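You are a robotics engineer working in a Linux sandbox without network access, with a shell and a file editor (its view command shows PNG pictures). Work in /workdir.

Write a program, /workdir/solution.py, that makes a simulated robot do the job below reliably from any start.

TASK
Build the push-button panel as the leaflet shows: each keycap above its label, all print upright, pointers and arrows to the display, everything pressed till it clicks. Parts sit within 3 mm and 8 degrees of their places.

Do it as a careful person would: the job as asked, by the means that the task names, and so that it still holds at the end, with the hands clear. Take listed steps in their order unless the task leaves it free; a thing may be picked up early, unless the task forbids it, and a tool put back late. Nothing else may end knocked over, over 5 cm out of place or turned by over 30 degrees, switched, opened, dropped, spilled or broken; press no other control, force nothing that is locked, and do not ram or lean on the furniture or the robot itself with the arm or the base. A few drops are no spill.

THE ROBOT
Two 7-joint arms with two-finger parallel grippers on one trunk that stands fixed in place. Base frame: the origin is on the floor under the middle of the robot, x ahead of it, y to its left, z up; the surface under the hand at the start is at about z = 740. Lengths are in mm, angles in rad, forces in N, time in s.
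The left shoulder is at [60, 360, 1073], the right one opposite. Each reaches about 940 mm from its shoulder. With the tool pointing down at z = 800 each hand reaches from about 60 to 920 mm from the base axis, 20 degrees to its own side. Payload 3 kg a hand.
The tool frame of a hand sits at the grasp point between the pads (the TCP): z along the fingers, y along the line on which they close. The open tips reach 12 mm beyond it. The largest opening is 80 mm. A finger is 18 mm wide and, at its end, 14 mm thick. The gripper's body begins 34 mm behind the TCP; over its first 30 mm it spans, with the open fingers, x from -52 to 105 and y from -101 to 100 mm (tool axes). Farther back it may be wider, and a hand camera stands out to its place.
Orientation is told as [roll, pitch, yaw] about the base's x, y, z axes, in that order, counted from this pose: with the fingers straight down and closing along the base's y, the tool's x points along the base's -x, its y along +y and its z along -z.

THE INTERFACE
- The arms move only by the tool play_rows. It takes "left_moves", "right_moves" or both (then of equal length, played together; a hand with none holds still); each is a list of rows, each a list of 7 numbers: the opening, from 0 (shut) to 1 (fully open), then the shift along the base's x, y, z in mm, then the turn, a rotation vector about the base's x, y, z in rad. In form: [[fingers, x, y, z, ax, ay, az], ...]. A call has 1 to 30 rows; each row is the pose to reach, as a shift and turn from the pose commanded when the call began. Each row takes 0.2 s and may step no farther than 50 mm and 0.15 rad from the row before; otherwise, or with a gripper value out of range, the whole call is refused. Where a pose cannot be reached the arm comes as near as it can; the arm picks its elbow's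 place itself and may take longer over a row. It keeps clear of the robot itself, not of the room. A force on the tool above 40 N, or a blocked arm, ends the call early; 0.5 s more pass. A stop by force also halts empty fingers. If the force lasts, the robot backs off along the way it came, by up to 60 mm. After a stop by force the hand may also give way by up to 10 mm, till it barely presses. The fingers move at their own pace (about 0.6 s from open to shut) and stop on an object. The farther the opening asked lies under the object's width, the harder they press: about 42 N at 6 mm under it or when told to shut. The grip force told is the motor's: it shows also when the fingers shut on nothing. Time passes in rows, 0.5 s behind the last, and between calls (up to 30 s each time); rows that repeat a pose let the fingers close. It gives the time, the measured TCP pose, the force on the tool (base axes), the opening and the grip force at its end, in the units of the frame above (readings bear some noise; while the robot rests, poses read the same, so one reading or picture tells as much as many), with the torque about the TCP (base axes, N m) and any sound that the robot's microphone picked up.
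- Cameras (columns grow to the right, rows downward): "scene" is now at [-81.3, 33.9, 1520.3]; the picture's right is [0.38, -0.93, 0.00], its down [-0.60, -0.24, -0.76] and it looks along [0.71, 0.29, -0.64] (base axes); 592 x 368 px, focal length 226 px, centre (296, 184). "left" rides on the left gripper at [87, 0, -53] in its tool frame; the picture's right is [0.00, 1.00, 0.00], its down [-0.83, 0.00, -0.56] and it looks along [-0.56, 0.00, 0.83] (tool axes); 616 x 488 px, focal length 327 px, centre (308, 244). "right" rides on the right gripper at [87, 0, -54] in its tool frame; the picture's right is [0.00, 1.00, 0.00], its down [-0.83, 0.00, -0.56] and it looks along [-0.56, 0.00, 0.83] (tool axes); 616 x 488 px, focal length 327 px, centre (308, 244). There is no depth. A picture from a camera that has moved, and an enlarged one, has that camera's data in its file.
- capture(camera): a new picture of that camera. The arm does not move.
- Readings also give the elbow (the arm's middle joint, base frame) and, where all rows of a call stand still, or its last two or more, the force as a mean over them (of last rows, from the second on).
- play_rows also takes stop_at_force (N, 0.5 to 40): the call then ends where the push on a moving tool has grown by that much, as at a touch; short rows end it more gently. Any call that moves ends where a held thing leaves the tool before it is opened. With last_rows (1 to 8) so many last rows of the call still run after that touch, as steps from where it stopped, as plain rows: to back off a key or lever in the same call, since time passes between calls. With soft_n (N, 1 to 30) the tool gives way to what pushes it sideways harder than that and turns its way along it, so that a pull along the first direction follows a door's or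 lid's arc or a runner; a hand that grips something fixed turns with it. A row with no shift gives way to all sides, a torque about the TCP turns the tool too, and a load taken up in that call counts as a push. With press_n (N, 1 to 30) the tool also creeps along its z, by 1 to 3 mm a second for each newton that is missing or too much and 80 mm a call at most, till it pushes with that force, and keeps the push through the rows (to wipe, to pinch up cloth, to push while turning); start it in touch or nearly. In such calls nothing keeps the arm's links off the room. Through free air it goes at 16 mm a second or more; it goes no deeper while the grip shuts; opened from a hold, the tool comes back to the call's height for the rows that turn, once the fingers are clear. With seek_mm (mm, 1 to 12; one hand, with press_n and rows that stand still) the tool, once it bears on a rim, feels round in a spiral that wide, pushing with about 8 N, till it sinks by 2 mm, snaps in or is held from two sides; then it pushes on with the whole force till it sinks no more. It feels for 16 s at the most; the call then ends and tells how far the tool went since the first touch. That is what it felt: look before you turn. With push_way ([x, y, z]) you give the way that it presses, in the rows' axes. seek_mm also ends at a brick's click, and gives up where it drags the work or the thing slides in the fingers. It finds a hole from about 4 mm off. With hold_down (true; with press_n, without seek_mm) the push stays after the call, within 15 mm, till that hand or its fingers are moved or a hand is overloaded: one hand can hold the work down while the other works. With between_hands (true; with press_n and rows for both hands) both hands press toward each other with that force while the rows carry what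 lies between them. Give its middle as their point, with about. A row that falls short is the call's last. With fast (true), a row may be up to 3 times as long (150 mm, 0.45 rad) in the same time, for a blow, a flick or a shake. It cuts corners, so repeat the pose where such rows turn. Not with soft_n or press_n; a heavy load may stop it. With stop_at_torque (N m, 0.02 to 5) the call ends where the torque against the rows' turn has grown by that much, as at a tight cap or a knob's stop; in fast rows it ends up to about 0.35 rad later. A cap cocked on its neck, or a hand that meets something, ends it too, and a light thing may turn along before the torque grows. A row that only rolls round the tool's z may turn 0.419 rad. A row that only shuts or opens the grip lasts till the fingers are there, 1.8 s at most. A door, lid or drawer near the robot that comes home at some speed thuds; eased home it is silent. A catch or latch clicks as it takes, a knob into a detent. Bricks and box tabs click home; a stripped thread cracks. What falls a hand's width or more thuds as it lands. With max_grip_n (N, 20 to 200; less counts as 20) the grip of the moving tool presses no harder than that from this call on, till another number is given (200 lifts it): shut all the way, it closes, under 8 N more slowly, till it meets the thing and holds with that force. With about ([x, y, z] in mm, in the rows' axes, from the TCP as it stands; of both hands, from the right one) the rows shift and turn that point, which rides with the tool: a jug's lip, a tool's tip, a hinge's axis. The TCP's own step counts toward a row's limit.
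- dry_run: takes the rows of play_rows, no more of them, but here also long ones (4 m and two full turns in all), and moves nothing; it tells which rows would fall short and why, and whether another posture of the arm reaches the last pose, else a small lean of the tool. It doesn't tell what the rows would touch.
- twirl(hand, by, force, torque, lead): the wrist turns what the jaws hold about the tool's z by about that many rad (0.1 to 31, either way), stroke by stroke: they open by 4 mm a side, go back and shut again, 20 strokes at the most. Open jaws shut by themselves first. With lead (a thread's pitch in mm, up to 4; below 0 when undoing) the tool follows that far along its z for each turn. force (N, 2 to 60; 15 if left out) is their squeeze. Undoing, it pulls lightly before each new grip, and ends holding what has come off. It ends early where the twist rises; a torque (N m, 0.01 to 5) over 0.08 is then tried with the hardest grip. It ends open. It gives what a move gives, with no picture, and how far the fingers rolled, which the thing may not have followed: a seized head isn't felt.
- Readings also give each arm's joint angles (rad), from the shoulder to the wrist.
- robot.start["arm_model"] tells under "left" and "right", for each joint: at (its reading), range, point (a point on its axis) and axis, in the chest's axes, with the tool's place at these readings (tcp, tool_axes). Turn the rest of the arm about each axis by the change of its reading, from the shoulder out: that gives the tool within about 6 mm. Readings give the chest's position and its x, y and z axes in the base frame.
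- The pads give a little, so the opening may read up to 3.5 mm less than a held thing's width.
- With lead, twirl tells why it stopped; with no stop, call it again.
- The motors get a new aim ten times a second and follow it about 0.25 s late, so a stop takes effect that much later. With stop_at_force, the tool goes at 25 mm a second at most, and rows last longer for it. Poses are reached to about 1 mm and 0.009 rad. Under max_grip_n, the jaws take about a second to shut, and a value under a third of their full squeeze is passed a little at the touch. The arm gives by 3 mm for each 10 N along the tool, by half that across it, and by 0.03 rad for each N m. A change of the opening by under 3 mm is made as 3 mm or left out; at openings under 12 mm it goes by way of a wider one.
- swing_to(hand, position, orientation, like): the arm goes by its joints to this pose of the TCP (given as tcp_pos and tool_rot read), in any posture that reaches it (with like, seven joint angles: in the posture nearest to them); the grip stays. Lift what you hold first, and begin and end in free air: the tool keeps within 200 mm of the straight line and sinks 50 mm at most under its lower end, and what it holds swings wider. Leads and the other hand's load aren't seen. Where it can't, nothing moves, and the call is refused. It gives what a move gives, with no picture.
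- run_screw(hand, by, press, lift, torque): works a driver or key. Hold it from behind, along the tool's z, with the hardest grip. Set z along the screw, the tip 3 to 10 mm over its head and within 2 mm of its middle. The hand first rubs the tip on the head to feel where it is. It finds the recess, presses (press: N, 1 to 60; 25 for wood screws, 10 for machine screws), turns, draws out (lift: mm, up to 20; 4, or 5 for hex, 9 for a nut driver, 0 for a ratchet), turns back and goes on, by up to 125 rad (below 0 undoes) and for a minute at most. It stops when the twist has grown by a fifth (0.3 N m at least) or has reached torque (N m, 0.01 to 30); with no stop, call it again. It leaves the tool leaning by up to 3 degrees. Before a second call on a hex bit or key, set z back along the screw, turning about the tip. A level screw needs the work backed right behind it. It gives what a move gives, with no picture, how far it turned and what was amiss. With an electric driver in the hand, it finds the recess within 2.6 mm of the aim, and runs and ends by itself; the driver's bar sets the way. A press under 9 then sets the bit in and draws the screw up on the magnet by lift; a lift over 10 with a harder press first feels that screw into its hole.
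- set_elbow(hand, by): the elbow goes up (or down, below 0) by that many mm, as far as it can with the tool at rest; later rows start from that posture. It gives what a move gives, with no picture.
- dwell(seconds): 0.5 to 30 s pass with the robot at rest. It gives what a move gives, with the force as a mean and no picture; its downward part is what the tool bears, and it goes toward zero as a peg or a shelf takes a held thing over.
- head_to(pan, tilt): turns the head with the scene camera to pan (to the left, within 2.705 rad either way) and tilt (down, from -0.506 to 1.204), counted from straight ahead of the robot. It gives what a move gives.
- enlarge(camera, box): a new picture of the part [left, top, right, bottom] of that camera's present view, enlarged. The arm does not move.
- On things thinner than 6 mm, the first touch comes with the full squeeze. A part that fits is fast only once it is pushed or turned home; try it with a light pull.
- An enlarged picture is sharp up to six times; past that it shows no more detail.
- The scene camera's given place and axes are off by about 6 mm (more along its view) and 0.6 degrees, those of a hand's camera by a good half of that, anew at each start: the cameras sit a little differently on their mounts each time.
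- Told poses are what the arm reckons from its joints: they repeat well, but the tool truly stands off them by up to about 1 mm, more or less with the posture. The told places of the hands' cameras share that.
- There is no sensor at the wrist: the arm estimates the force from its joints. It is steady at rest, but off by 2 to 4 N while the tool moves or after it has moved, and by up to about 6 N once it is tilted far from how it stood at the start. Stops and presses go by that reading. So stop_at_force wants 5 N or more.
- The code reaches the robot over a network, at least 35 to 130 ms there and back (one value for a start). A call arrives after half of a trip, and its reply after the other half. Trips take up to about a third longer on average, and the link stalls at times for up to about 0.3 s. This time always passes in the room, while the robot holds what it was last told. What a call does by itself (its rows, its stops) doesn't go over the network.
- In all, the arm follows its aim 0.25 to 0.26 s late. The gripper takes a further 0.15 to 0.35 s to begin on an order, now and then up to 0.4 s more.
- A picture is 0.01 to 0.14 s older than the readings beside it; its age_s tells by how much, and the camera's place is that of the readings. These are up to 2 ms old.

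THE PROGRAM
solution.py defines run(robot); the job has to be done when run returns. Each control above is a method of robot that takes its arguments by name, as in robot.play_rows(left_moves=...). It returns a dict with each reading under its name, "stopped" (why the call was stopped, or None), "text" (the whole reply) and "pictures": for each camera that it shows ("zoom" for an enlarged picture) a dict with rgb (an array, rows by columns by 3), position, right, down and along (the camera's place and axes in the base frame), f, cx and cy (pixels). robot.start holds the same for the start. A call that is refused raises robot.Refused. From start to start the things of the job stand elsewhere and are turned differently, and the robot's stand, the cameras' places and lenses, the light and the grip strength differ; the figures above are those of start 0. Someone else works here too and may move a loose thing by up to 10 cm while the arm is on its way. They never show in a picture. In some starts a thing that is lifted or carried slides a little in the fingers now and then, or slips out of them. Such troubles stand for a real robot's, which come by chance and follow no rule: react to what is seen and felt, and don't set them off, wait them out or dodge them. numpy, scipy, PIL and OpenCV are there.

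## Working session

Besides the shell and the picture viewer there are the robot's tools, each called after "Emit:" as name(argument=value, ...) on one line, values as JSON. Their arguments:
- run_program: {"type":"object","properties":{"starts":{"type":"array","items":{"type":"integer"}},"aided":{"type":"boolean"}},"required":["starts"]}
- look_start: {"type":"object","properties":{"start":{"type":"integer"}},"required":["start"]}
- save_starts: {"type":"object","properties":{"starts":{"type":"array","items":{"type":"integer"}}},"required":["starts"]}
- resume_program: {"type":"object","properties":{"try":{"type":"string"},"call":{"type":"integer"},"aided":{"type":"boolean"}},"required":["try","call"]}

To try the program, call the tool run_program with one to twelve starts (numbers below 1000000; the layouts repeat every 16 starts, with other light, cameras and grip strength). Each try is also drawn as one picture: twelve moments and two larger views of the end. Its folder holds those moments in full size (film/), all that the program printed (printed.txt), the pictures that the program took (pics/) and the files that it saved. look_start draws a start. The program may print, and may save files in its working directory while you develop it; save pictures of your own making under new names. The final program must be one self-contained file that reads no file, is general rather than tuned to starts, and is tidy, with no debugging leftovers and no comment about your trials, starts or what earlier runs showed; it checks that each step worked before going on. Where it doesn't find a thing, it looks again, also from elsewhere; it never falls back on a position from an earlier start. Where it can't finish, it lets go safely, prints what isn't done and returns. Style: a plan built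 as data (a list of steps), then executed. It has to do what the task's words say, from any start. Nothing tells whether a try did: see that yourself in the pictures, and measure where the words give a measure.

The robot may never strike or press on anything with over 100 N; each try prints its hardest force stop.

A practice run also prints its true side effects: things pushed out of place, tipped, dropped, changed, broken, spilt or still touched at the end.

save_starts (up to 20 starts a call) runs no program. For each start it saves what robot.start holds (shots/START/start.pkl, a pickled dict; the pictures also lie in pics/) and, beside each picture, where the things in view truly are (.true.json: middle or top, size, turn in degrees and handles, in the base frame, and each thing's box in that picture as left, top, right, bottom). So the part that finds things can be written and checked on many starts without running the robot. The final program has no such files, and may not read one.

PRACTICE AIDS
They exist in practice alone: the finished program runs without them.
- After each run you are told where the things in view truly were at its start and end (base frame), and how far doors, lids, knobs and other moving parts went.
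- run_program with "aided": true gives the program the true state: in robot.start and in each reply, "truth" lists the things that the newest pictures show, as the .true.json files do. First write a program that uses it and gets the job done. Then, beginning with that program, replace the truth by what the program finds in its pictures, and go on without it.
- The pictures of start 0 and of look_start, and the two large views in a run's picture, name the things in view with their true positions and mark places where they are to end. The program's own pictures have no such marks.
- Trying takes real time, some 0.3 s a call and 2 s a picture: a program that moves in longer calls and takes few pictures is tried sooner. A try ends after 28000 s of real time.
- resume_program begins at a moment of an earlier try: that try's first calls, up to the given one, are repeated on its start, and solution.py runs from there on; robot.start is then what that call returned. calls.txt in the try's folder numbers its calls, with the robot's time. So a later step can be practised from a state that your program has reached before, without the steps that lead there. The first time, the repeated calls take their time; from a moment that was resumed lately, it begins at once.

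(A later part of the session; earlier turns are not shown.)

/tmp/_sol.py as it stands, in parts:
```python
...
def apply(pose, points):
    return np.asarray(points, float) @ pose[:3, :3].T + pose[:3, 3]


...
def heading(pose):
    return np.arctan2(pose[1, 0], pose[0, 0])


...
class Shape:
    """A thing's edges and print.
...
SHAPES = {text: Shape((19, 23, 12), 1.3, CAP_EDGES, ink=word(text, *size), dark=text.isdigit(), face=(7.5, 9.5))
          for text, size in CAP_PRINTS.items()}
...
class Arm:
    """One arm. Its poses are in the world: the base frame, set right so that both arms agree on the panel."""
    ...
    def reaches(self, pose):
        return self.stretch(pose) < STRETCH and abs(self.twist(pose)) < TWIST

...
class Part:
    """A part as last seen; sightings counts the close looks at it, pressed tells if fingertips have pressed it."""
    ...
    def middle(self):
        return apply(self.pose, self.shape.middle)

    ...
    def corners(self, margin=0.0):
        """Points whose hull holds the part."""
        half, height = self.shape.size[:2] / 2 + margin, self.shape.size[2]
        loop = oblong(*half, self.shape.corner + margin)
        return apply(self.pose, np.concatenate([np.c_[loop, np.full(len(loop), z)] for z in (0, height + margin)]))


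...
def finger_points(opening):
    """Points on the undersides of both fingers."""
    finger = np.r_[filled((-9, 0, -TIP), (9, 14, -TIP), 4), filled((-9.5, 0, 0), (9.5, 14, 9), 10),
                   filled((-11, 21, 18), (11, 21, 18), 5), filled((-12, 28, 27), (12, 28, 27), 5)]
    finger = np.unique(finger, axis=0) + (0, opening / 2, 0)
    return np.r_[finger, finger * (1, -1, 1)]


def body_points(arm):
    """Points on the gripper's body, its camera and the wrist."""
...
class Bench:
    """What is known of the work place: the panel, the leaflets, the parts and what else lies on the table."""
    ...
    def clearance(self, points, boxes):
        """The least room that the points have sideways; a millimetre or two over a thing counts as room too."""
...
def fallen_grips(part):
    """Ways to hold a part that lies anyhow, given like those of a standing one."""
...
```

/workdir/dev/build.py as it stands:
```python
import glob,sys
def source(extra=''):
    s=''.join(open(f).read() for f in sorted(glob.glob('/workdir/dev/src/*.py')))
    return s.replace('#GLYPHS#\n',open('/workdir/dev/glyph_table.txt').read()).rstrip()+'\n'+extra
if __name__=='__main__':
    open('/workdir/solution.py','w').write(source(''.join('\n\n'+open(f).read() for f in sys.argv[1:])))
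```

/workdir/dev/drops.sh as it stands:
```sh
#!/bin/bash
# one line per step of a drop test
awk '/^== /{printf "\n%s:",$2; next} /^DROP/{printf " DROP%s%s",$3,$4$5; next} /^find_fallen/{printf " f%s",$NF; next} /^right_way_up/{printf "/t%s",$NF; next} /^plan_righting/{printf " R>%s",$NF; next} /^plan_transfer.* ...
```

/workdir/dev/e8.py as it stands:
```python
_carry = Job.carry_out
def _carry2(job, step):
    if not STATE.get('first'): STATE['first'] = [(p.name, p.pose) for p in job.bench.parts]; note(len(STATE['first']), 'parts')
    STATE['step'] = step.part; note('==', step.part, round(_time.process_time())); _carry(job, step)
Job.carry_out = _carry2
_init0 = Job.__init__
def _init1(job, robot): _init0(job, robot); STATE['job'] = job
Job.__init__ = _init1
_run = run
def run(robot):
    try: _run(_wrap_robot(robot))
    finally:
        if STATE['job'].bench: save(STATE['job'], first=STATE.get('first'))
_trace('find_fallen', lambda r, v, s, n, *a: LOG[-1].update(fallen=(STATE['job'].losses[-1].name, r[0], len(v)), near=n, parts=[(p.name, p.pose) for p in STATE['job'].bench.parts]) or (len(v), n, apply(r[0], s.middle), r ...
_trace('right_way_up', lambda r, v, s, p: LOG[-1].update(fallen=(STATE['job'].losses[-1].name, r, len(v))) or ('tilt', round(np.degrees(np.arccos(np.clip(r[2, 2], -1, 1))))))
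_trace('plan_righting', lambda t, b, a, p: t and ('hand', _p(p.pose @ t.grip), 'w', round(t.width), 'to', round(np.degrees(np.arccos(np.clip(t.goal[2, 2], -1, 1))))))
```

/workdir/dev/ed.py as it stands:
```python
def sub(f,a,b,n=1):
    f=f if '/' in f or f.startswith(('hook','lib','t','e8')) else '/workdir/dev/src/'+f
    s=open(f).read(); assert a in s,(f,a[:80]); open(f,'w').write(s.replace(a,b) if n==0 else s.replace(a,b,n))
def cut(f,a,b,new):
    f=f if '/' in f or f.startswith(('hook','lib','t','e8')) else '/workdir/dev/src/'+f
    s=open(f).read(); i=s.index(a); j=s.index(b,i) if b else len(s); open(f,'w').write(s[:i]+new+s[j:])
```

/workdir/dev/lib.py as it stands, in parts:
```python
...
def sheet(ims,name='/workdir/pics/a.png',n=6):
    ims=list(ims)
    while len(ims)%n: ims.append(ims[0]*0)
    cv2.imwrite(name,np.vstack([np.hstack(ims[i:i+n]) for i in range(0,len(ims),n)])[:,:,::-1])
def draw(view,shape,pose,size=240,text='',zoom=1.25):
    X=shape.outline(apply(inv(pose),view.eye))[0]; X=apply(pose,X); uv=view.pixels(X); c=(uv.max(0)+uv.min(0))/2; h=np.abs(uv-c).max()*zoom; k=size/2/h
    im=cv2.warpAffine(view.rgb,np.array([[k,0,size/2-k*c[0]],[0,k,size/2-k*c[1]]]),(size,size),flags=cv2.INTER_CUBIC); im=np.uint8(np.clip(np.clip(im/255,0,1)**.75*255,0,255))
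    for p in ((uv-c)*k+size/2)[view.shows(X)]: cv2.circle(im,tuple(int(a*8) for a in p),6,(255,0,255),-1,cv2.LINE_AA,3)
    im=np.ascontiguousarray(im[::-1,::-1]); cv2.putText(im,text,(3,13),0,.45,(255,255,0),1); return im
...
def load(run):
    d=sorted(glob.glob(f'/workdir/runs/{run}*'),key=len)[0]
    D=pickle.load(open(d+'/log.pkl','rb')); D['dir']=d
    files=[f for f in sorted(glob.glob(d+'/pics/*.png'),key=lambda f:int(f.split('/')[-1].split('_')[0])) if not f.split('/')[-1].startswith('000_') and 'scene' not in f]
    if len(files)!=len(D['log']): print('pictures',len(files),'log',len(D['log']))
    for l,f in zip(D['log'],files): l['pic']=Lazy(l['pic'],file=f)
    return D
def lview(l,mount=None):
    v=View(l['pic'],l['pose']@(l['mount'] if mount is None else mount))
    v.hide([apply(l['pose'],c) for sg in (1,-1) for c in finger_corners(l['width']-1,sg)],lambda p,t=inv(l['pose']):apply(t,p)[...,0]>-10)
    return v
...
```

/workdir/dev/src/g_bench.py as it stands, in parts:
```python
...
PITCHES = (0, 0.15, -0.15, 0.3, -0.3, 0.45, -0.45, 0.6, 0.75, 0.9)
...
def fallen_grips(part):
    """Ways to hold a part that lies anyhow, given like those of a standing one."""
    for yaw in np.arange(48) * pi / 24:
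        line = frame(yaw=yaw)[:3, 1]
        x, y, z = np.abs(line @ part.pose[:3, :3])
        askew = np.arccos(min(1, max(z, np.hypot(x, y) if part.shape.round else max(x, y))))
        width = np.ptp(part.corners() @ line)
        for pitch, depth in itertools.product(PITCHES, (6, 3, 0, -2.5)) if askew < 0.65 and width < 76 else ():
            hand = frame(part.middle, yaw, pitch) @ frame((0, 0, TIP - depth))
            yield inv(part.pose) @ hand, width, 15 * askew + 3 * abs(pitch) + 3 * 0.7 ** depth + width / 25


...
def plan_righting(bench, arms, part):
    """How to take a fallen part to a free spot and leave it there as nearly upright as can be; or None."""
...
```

View /workdir/runs/033_start49/film.png

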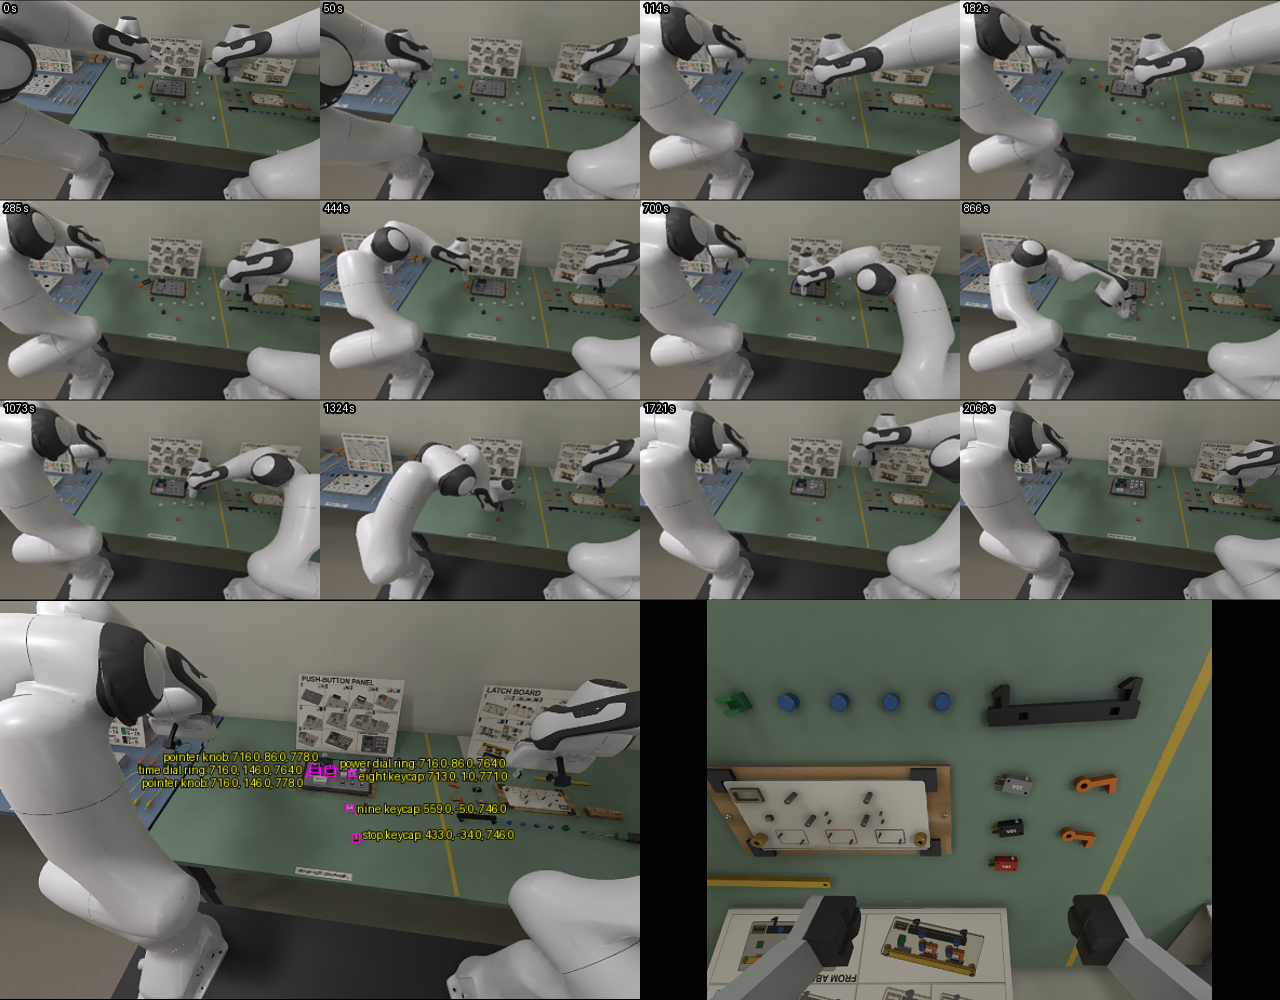

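```bash
cd /workdir/dev; cat lib.py; cat t44.py; ls /workdir/runs/033_start49/pics | tail -3; ls /workdir/runs/033_start49/
```

```text
import sys,pickle,json,glob,time
sys.path.insert(0,'/workdir/dev')
import build
open('/tmp/_sol.py','w').write(build.source())
exec(compile(build.source(),'/tmp/_sol.py','exec'))
np.set_printoptions(precision=2,suppress=True,linewidth=200)
def sheet(ims,name='/workdir/pics/a.png',n=6):
    ims=list(ims)
    while len(ims)%n: ims.append(ims[0]*0)
    cv2.imwrite(name,np.vstack([np.hstack(ims[i:i+n]) for i in range(0,len(ims),n)])[:,:,::-1])
def draw(view,shape,pose,size=240,text='',zoom=1.25):
    X=shape.outline(apply(inv(pose),view.eye))[0]; X=apply(pose,X); uv=view.pixels(X); c=(uv.max(0)+uv.min(0))/2; h=np.abs(uv-c).max()*zoom; k=size/2/h
    im=cv2.warpAffine(view.rgb,np.array([[k,0,size/2-k*c[0]],[0,k,size/2-k*c[1]]]),(size,size),flags=cv2.INTER_CUBIC); im=np.uint8(np.clip(np.clip(im/255,0,1)**.75*255,0,255))
    for p in ((uv-c)*k+size/2)[view.shows(X)]: cv2.circle(im,tuple(int(a*8) for a in p),6,(255,0,255),-1,cv2.LINE_AA,3)
    im=np.ascontiguousarray(im[::-1,::-1]); cv2.putText(im,text,(3,13),0,.45,(255,255,0),1); return im
def flat(view,pose,z,hx,hy,res):
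    P=apply(pose,grid(np.arange(hx,-hx,-res)-res/2,np.arange(hy,-hy,-res)-res/2,[z])[:,:,0]); return np.uint8(np.clip(view.colours(view.pixels(P)),0,255))
class Lazy(dict):
    def __missing__(s,k):
        assert k=='rgb'; return cv2.imread(s['file'])[:,:,::-1]
def load(run):
    d=sorted(glob.glob(f'/workdir/runs/{run}*'),key=len)[0]
    D=pickle.load(open(d+'/log.pkl','rb')); D['dir']=d
    files=[f for f in sorted(glob.glob(d+'/pics/*.png'),key=lambda f:int(f.split('/')[-1].split('_')[0])) if not f.split('/')[-1].startswith('000_') and 'scene' not in f]
    if len(files)!=len(D['log']): print('pictures',len(files),'log',len(D['log']))
    for l,f in zip(D['log'],files): l['pic']=Lazy(l['pic'],file=f)
    return D
def lview(l,mount=None):
    v=View(l['pic'],l['pose']@(l['mount'] if mount is None else mount))
    v.hide([apply(l['pose'],c) for sg in (1,-1) for c in finger_corners(l['width']-1,sg)],lambda p,t=inv(l['pose']):apply(t,p)[...,0]>-10)
    return v
def truth(start):
    T={}
    for f in glob.glob(f'/workdir/shots/{start%16}/pics/*.true.json'):
        for t in json.load(open(f))['things']: T[(t['name'],*t['centre'])]=t
    return list(T.values())
from lib import *
D=load('028_start4'); L=D['log']
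i=1380; ims=[]
sh=SHAPES['knob']; body=Shape(sh.size,sh.corner,sh.edges)
views=[lview(l) for l in L[i-2:i+1]]
parts=[Part(*p) for p in L[i]['parts']]
for v in views:
    for p in parts:
        c=p.corners(1.0); v.hide([c],lambda P,top=c[:,2].max(): P[...,2]<top)
p,s=refine(views,body,frame((699,62,773)),FREE,(3,2,1.5,1,.6,.4)); print(p[:3,3],s)
for v in views: ims.append(draw(v,body,p,300,f'{s:.2f}',1.5))
for near in [(697,62,779),(690,62,779),(683,60,779)]:
    p,s=find_fallen(views,sh,np.array(near,float),24); print(apply(p,sh.middle),s)
    for v in views: ims.append(draw(v,body,p,300,f'{s:.2f}',1.5))
sheet(ims,n=3)
997_right.png
999_right.json
999_right.png
calls.txt
film
film.png
log.pkl
notes.txt
pics
printed.txt
solution.py
```

```bash
cd /workdir/dev; cat > t50.py <<'E'
from lib import *
D=load('033_start49'); L=D['log']
idx=[i for i,l in enumerate(L) if 'fallen' in l and l['fallen'][0]=='8']
print(idx)
i=idx[0]; name,pose,n=L[i]['fallen']; sh=SHAPES[name]; body=Shape(sh.size,sh.corner,sh.edges)
ims=[draw(lview(l),body,pose,400,'',2.6) for l in L[i-n+1:i+1]]
sheet(ims,n=3)
b=Bench(D['panel']); b.leaflets=D['leaflets']; b.parts=[Part(*p) for p in L[i]['parts']]
part=Part(name,pose); b.parts.append(part)
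print(apply(inv(b.panel),part.middle), part.pose[:3,:3])
class R: start=D['start']
arms=[Arm(R,s) for s in ('left','right')]
boxes=b.boxes(part); out=[]
for grip,width,cost in fallen_grips(part):
    hand=part.pose@grip
    for a in arms:
        if a.reaches(hand):
            out.append((b.clearance(apply(hand,finger_points(width+3)),boxes),b.clearance(apply(hand,body_points(a)),boxes),a.side,width,cost,np.degrees(heading(hand)),hand[:3,3]))
out.sort(key=lambda o:-o[0])
for o in out[:12]: print(o)
E
python t50.py
```

```text
[456, 474, 477, 480, 483, 486, 489, 492, 495, 498, 501, 504, 507]
[ -2.39 -53.84  10.86] [[-0.35  0.39 -0.85]
 [-0.15 -0.92 -0.36]
 [-0.93  0.    0.38]]
(np.float64(-0.15140043807657944), np.float64(7.437035720574727), 'right', np.float64(18.383229632861003), np.float64(15.62306722111935), np.float64(112.49999999999999), array([708.59,   8.17, 782.74]))
(np.float64(-0.4762929362721947), np.float64(7.437035720574727), 'right', np.float64(20.87201474893334), np.float64(16.0599670697133), np.float64(105.00000000000001), array([709.6 ,   8.52, 782.74]))
(np.float64(-0.7170399158617329), np.float64(99.0), 'right', np.float64(18.383229632861003), np.float64(15.17306722111935), np.float64(112.49999999999997), array([709.31,   6.43, 783.83]))
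(np.float64(-0.7170399158617329), np.float64(5.961261337608221), 'left', np.float64(18.383229632861003), np.float64(15.173067221119355), np.float64(-67.50000000000006), array([709.31,   6.43, 783.83]))
(np.float64(-0.7170399158617329), np.float64(5.443702777575254), 'right', np.float64(18.383229632861003), np.float64(15.173067221119355), np.float64(-67.50000000000006), array([709.31,   6.43, 783.83]))
(np.float64(-0.9349942837896947), np.float64(93.78097813812383), 'right', np.float64(20.87201474893334), np.float64(15.609967069713298), np.float64(105.0), array([710.09,   6.7 , 783.83]))
(np.float64(-0.9349942837897307), np.float64(6.092451896221746), 'left', np.float64(20.872014748933452), np.float64(15.609967069713303), np.float64(-75.00000000000004), array([710.09,   6.7 , 783.83]))
(np.float64(-0.9891725231003605), np.float64(4.176209259427253), 'right', np.float64(20.644639973087237), np.float64(12.576603860829673), np.float64(119.99999999999997), array([707.02,   8.75, 778.23]))
(np.float64(-1.152010671254618), np.float64(11.937200203208349), 'right', np.float64(20.644639973087237), np.float64(12.126603860829672), np.float64(119.99999999999997), array([707.63,   7.69, 779.55]))
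(np.float64(-1.248990976659772), np.float64(10.336744729352402), 'left', np.float64(27.806648888374866), np.float64(16.923845259266248), np.float64(-135.00000000000006), array([703.69,  -7.42, 779.79]))
(np.float64(-1.570939871413229), np.float64(42.009580278766975), 'left', np.float64(27.806648888374866), np.float64(16.473845259266245), np.float64(-135.00000000000006), array([704.73,  -6.38, 781.38]))
(np.float64(-1.7682898226637527), np.float64(96.58278922735519), 'right', np.float64(18.383229632861003), np.float64(14.723067221119349), np.float64(112.49999999999997), array([710.08,   4.57, 784.62]))
```

View /workdir/pics/a.png

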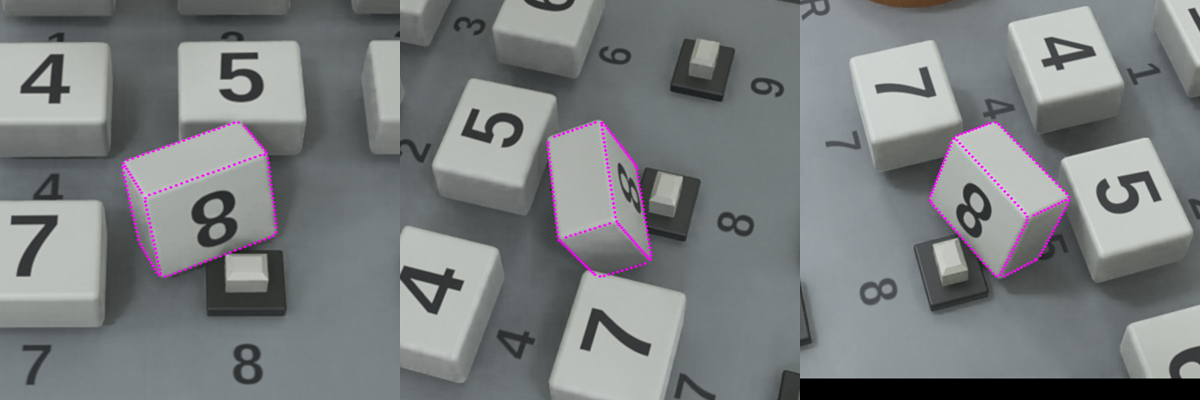

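```bash
cd /workdir/dev; python - <<'E'
from ed import *
sub('g_bench.py','''        for pitch, depth in itertools.product(PITCHES, (6, 3, 0, -2.5)) if askew < 0.65 and width < 76 else ():
''','''        for pitch, depth in itertools.product(PITCHES, depths) if askew < 0.65 and width < 76 else ():
''')
sub('g_bench.py','''    """Ways to hold a part that lies anyhow, given like those of a standing one."""
''','''    """Ways to hold a part that lies anyhow, given like those of a standing one; the tips go depth past its middle."""
    depths = [depth for depth in (6, 3, 0, -2.5, -4, -5.5, -7) if depth > min(-3, 4 - np.ptp(part.corners()[:, 2]) / 2)]
''')
E
cat >> t50.py <<'E'
for a in arms: pass
t=plan_righting(b,arms,part)
print(t and (t.arm.side,(part.pose@t.grip)[:3,3],np.degrees(Rotation.from_matrix((part.pose@t.grip)[:3,:3]).as_euler('xyz')),t.width,t.play,t.cost,np.degrees(np.arccos(t.goal[2,2]))))
print(np.ptp(part.corners()[:,2]), part.corners()[:,2].max())
E
python t50.py
```

```text
[456, 474, 477, 480, 483, 486, 489, 492, 495, 498, 501, 504, 507]
[ -2.39 -53.84  10.86] [[-0.35  0.39 -0.85]
 [-0.15 -0.92 -0.36]
 [-0.93  0.    0.38]]
(np.float64(11.283301883726608), np.float64(99.0), 'left', np.float64(27.913613488897397), np.float64(43.53165427447861), np.float64(-9.509647757606472e-16), array([711.72,   0.61, 789.77]))
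(np.float64(11.283301883726608), np.float64(99.0), 'right', np.float64(27.913613488897397), np.float64(43.53165427447861), np.float64(-9.509647757606472e-16), array([711.72,   0.61, 789.77]))
(np.float64(11.283301883726608), np.float64(99.0), 'left', np.float64(26.764110901647072), np.float64(41.52218402081765), np.float64(7.499999999999998), array([711.72,   0.61, 789.77]))
(np.float64(11.283301883726608), np.float64(99.0), 'right', np.float64(26.764110901647072), np.float64(41.52218402081765), np.float64(7.499999999999998), array([711.72,   0.61, 789.77]))
(np.float64(11.283301883726608), np.float64(99.0), 'left', np.float64(25.15666695645612), np.float64(39.49440578034129), np.float64(15.000000000000002), array([711.72,   0.61, 789.77]))
(np.float64(11.283301883726608), np.float64(99.0), 'right', np.float64(25.15666695645612), np.float64(39.49440578034129), np.float64(15.000000000000002), array([711.72,   0.61, 789.77]))
(np.float64(11.283301883726608), np.float64(99.0), 'left', np.float64(23.118785464894472), np.float64(37.450006987025034), np.float64(22.5), array([711.72,   0.61, 789.77]))
(np.float64(11.283301883726608), np.float64(99.0), 'right', np.float64(23.118785464894472), np.float64(37.450006987025034), np.float64(22.5), array([711.72,   0.61, 789.77]))
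(np.float64(11.283301883726608), np.float64(99.0), 'left', np.float64(24.95885342084125), np.float64(39.29320977587737), np.float64(29.999999999999996), array([711.72,   0.61, 789.77]))
(np.float64(11.283301883726608), np.float64(99.0), 'right', np.float64(24.95885342084125), np.float64(39.29320977587737), np.float64(29.999999999999996), array([711.72,   0.61, 789.77]))
(np.float64(11.283301883726608), np.float64(99.0), 'left', np.float64(26.610406874317164), np.float64(41.32275004945777), np.float64(37.5), array([711.72,   0.61, 789.77]))
(np.float64(11.283301883726608), np.float64(99.0), 'right', np.float64(26.610406874317164), np.float64(41.32275004945777), np.float64(37.5), array([711.72,   0.61, 789.77]))
('left', array([711.72,   0.61, 788.27]), array([ 0. ,  0. , 22.5]), np.float64(23.118785464894472), 12, np.float64(27.311409554627332), np.float64(16.399425604561777))
22.12953521874408 781.8370507691866
```

```bash
cd /workdir/dev; python build.py hook.py e8.py e13.py; python lint.py | tail -5
```

```text
325 '' ''  finding shapes in pictures '' 'class View:'
495 '' ''  the arms "# A hand's pose has " ''
697 '' ''  finding the panel and the parts '' 'BARE_PANEL, LEAFLET_'
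911 '' ''  the bench and the ways to move on it '' 'CLUTTER_HEIGHT = 25.'
1218 '' ''  the job '' '@dataclass(frozen=Tr'
```

Emit:
run_program(starts=[47,49,38])

```text
start 47: the program ran to its end; ended at 3262 s after 1966 calls; force stops 1, the hardest at 40 N; side effects: none; picture: runs/034_start47/film.png
truly, at the start (base frame, mm): time dial ring middle [389.0, 270.0, 744.0], turned 50.0 degrees; power dial ring middle [487.0, 246.0, 744.0], turned 95.0 degrees; button spring middle [548.0, 192.0, 746.0], turned 31.0 degrees; seven keycap middle [482.0, 33.0, 746.0], turned -110.0 degrees; start keycap middle [721.0, -191.0, 746.0], turned -30.0 degrees; two keycap middle [674.0, -235.0, 746.0], turned -59.0 degrees; four keycap middle [509.0, 103.0, 746.0], turned 56.0 degrees; nine keycap middle [407.0, -14.0, 746.0], turned -55.0 degrees; zero keycap middle [775.0, -291.0, 746.0], turned -150.0 degrees; stop keycap middle [459.0, 184.0, 746.0], turned -31.0 degrees; one keycap middle [714.0, -85.0, 746.0], turned 95.0 degrees; six keycap middle [618.0, -132.0, 746.0], turned -74.0 degrees; three keycap middle [541.0, -15.0, 746.0], turned -165.0 degrees; eight keycap middle [767.0, -99.0, 746.0], turned 54.0 degrees; five keycap middle [485.0, -131.0, 746.0], turned 63.0 degrees; pointer knob middle [588.0, 348.0, 749.0], turned 81.0 degrees
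truly, at the end (base frame, mm): time dial ring middle [667.0, 196.0, 764.0], turned -89.0 degrees; power dial ring middle [667.0, 136.0, 764.0], turned -90.0 degrees; seven keycap middle [651.0, 80.0, 769.0], turned -90.0 degrees; start keycap middle [616.0, 8.0, 769.0], turned -90.0 degrees; two keycap middle [721.0, 44.0, 769.0], turned -90.0 degrees; four keycap middle [686.0, 80.0, 769.0], turned -91.0 degrees; nine keycap middle [651.0, 8.0, 769.0], turned -90.0 degrees; zero keycap middle [616.0, 44.0, 769.0], turned -90.0 degrees; stop keycap middle [616.0, 80.0, 769.0], turned -90.0 degrees; one keycap middle [721.0, 80.0, 769.0], turned -90.0 degrees; six keycap middle [686.0, 8.0, 769.0], turned -90.0 degrees; three keycap middle [721.0, 8.0, 769.0], turned -91.0 degrees; eight keycap middle [651.0, 44.0, 769.0], turned -90.0 degrees; five keycap middle [686.0, 44.0, 769.0], turned -90.0 degrees; pointer knob middle [666.0, 196.0, 778.0], turned -90.0 degrees; pointer knob middle [666.0, 136.0, 778.0], turned -90.0 degrees
The panel is built.

start 49: the program ran to its end; ended at 2778 s after 1714 calls; force stops 0; side effects: none; picture: runs/034_start49/film.png
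truly, at the start (base frame, mm): time dial ring middle [816.0, 348.0, 744.0], turned 43.0 degrees; power dial ring middle [717.0, 282.0, 744.0], turned -147.0 degrees; button spring middle [809.0, 252.0, 746.0], turned 64.0 degrees; seven keycap middle [584.0, -198.0, 746.0], turned 158.0 degrees; start keycap middle [766.0, -187.0, 746.0], turned -136.0 degrees; two keycap middle [686.0, -169.0, 746.0], turned 175.0 degrees; four keycap middle [535.0, 93.0, 746.0], turned 67.0 degrees; nine keycap middle [559.0, -5.0, 746.0], turned 16.0 degrees; zero keycap middle [832.0, 119.0, 746.0], turned -158.0 degrees; stop keycap middle [433.0, -34.0, 746.0], turned -167.0 degrees; one keycap middle [469.0, -265.0, 746.0], turned 148.0 degrees; six keycap middle [813.0, -144.0, 746.0], turned 90.0 degrees; three keycap middle [559.0, -123.0, 746.0], turned -155.0 degrees; eight keycap middle [875.0, -281.0, 746.0], turned 135.0 degrees; five keycap middle [578.0, -69.0, 746.0], turned -165.0 degrees; pointer knob middle [474.0, 66.0, 749.0], turned -19.0 degrees
truly, at the end (base frame, mm): time dial ring middle [717.0, 146.0, 764.0], turned -90.0 degrees; power dial ring middle [717.0, 86.0, 764.0], turned -90.0 degrees; seven keycap middle [701.0, 30.0, 769.0], turned -90.0 degrees; start keycap middle [666.0, -42.0, 769.0], turned -90.0 degrees; two keycap middle [771.0, -6.0, 769.0], turned -90.0 degrees; four keycap middle [736.0, 30.0, 769.0], turned -90.0 degrees; nine keycap middle [701.0, -42.0, 769.0], turned -90.0 degrees; zero keycap middle [666.0, -6.0, 769.0], turned -90.0 degrees; stop keycap middle [666.0, 30.0, 769.0], turned -90.0 degrees; one keycap middle [771.0, 30.0, 769.0], turned -90.0 degrees; six keycap middle [736.0, -42.0, 769.0], turned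 -90.0 degrees; three keycap middle [771.0, -42.0, 769.0], turned -91.0 degrees; eight keycap middle [701.0, -6.0, 769.0], turned -90.0 degrees; five keycap middle [736.0, -6.0, 769.0], turned -90.0 degrees; pointer knob middle [716.0, 86.0, 778.0], turned -90.0 degrees; pointer knob middle [716.0, 146.0, 778.0], turned -90.0 degrees
The panel is built.

start 38: the program ran to its end; ended at 2712 s after 1755 calls; force stops 0; side effects: none; picture: runs/034_start38/film.png
truly, at the start (base frame, mm): time dial ring middle [537.0, 64.0, 744.0], turned 31.0 degrees; power dial ring middle [843.0, 290.0, 744.0], turned -72.0 degrees; button spring middle [814.0, 183.0, 746.0], turned 78.0 degrees; seven keycap middle [498.0, -232.0, 746.0], turned 132.0 degrees; start keycap middle [736.0, -295.0, 746.0], turned -149.0 degrees; two keycap middle [620.0, -336.0, 746.0], turned -8.0 degrees; four keycap middle [546.0, -347.0, 746.0], turned -60.0 degrees; nine keycap middle [498.0, -360.0, 746.0], turned 128.0 degrees; zero keycap middle [438.0, -184.0, 746.0], turned -82.0 degrees; stop keycap middle [787.0, -334.0, 746.0], turned -63.0 degrees; one keycap middle [643.0, -234.0, 746.0], turned 56.0 degrees; six keycap middle [543.0, -73.0, 746.0], turned -165.0 degrees; three keycap middle [817.0, -191.0, 746.0], turned -159.0 degrees; eight keycap middle [797.0, -284.0, 746.0], turned 170.0 degrees; five keycap middle [492.0, -24.0, 746.0], turned -2.0 degrees; pointer knob middle [611.0, 370.0, 749.0], turned 155.0 degrees
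truly, at the end (base frame, mm): time dial ring middle [716.0, 96.0, 764.0], turned -90.0 degrees; power dial ring middle [716.0, 36.0, 764.0], turned -90.0 degrees; seven keycap middle [701.0, -20.0, 769.0], turned -90.0 degrees; start keycap middle [666.0, -92.0, 769.0], turned -90.0 degrees; two keycap middle [771.0, -56.0, 769.0], turned -90.0 degrees; four keycap middle [736.0, -20.0, 769.0], turned -90.0 degrees; nine keycap middle [701.0, -92.0, 769.0], turned -90.0 degrees; zero keycap middle [666.0, -56.0, 769.0], turned -90.0 degrees; stop keycap middle [666.0, -20.0, 769.0], turned -90.0 degrees; one keycap middle [771.0, -20.0, 769.0], turned -89.0 degrees; six keycap middle [736.0, -92.0, 769.0], turned -90.0 degrees; three keycap middle [771.0, -92.0, 769.0], turned -90.0 degrees; eight keycap middle [701.0, -56.0, 769.0], turned -90.0 degrees; five keycap middle [736.0, -56.0, 769.0], turned -89.0 degrees; pointer knob middle [716.0, 96.0, 778.0], turned -90.0 degrees; pointer knob middle [716.0, 36.0, 778.0], turned -89.0 degrees
The panel is built.
```

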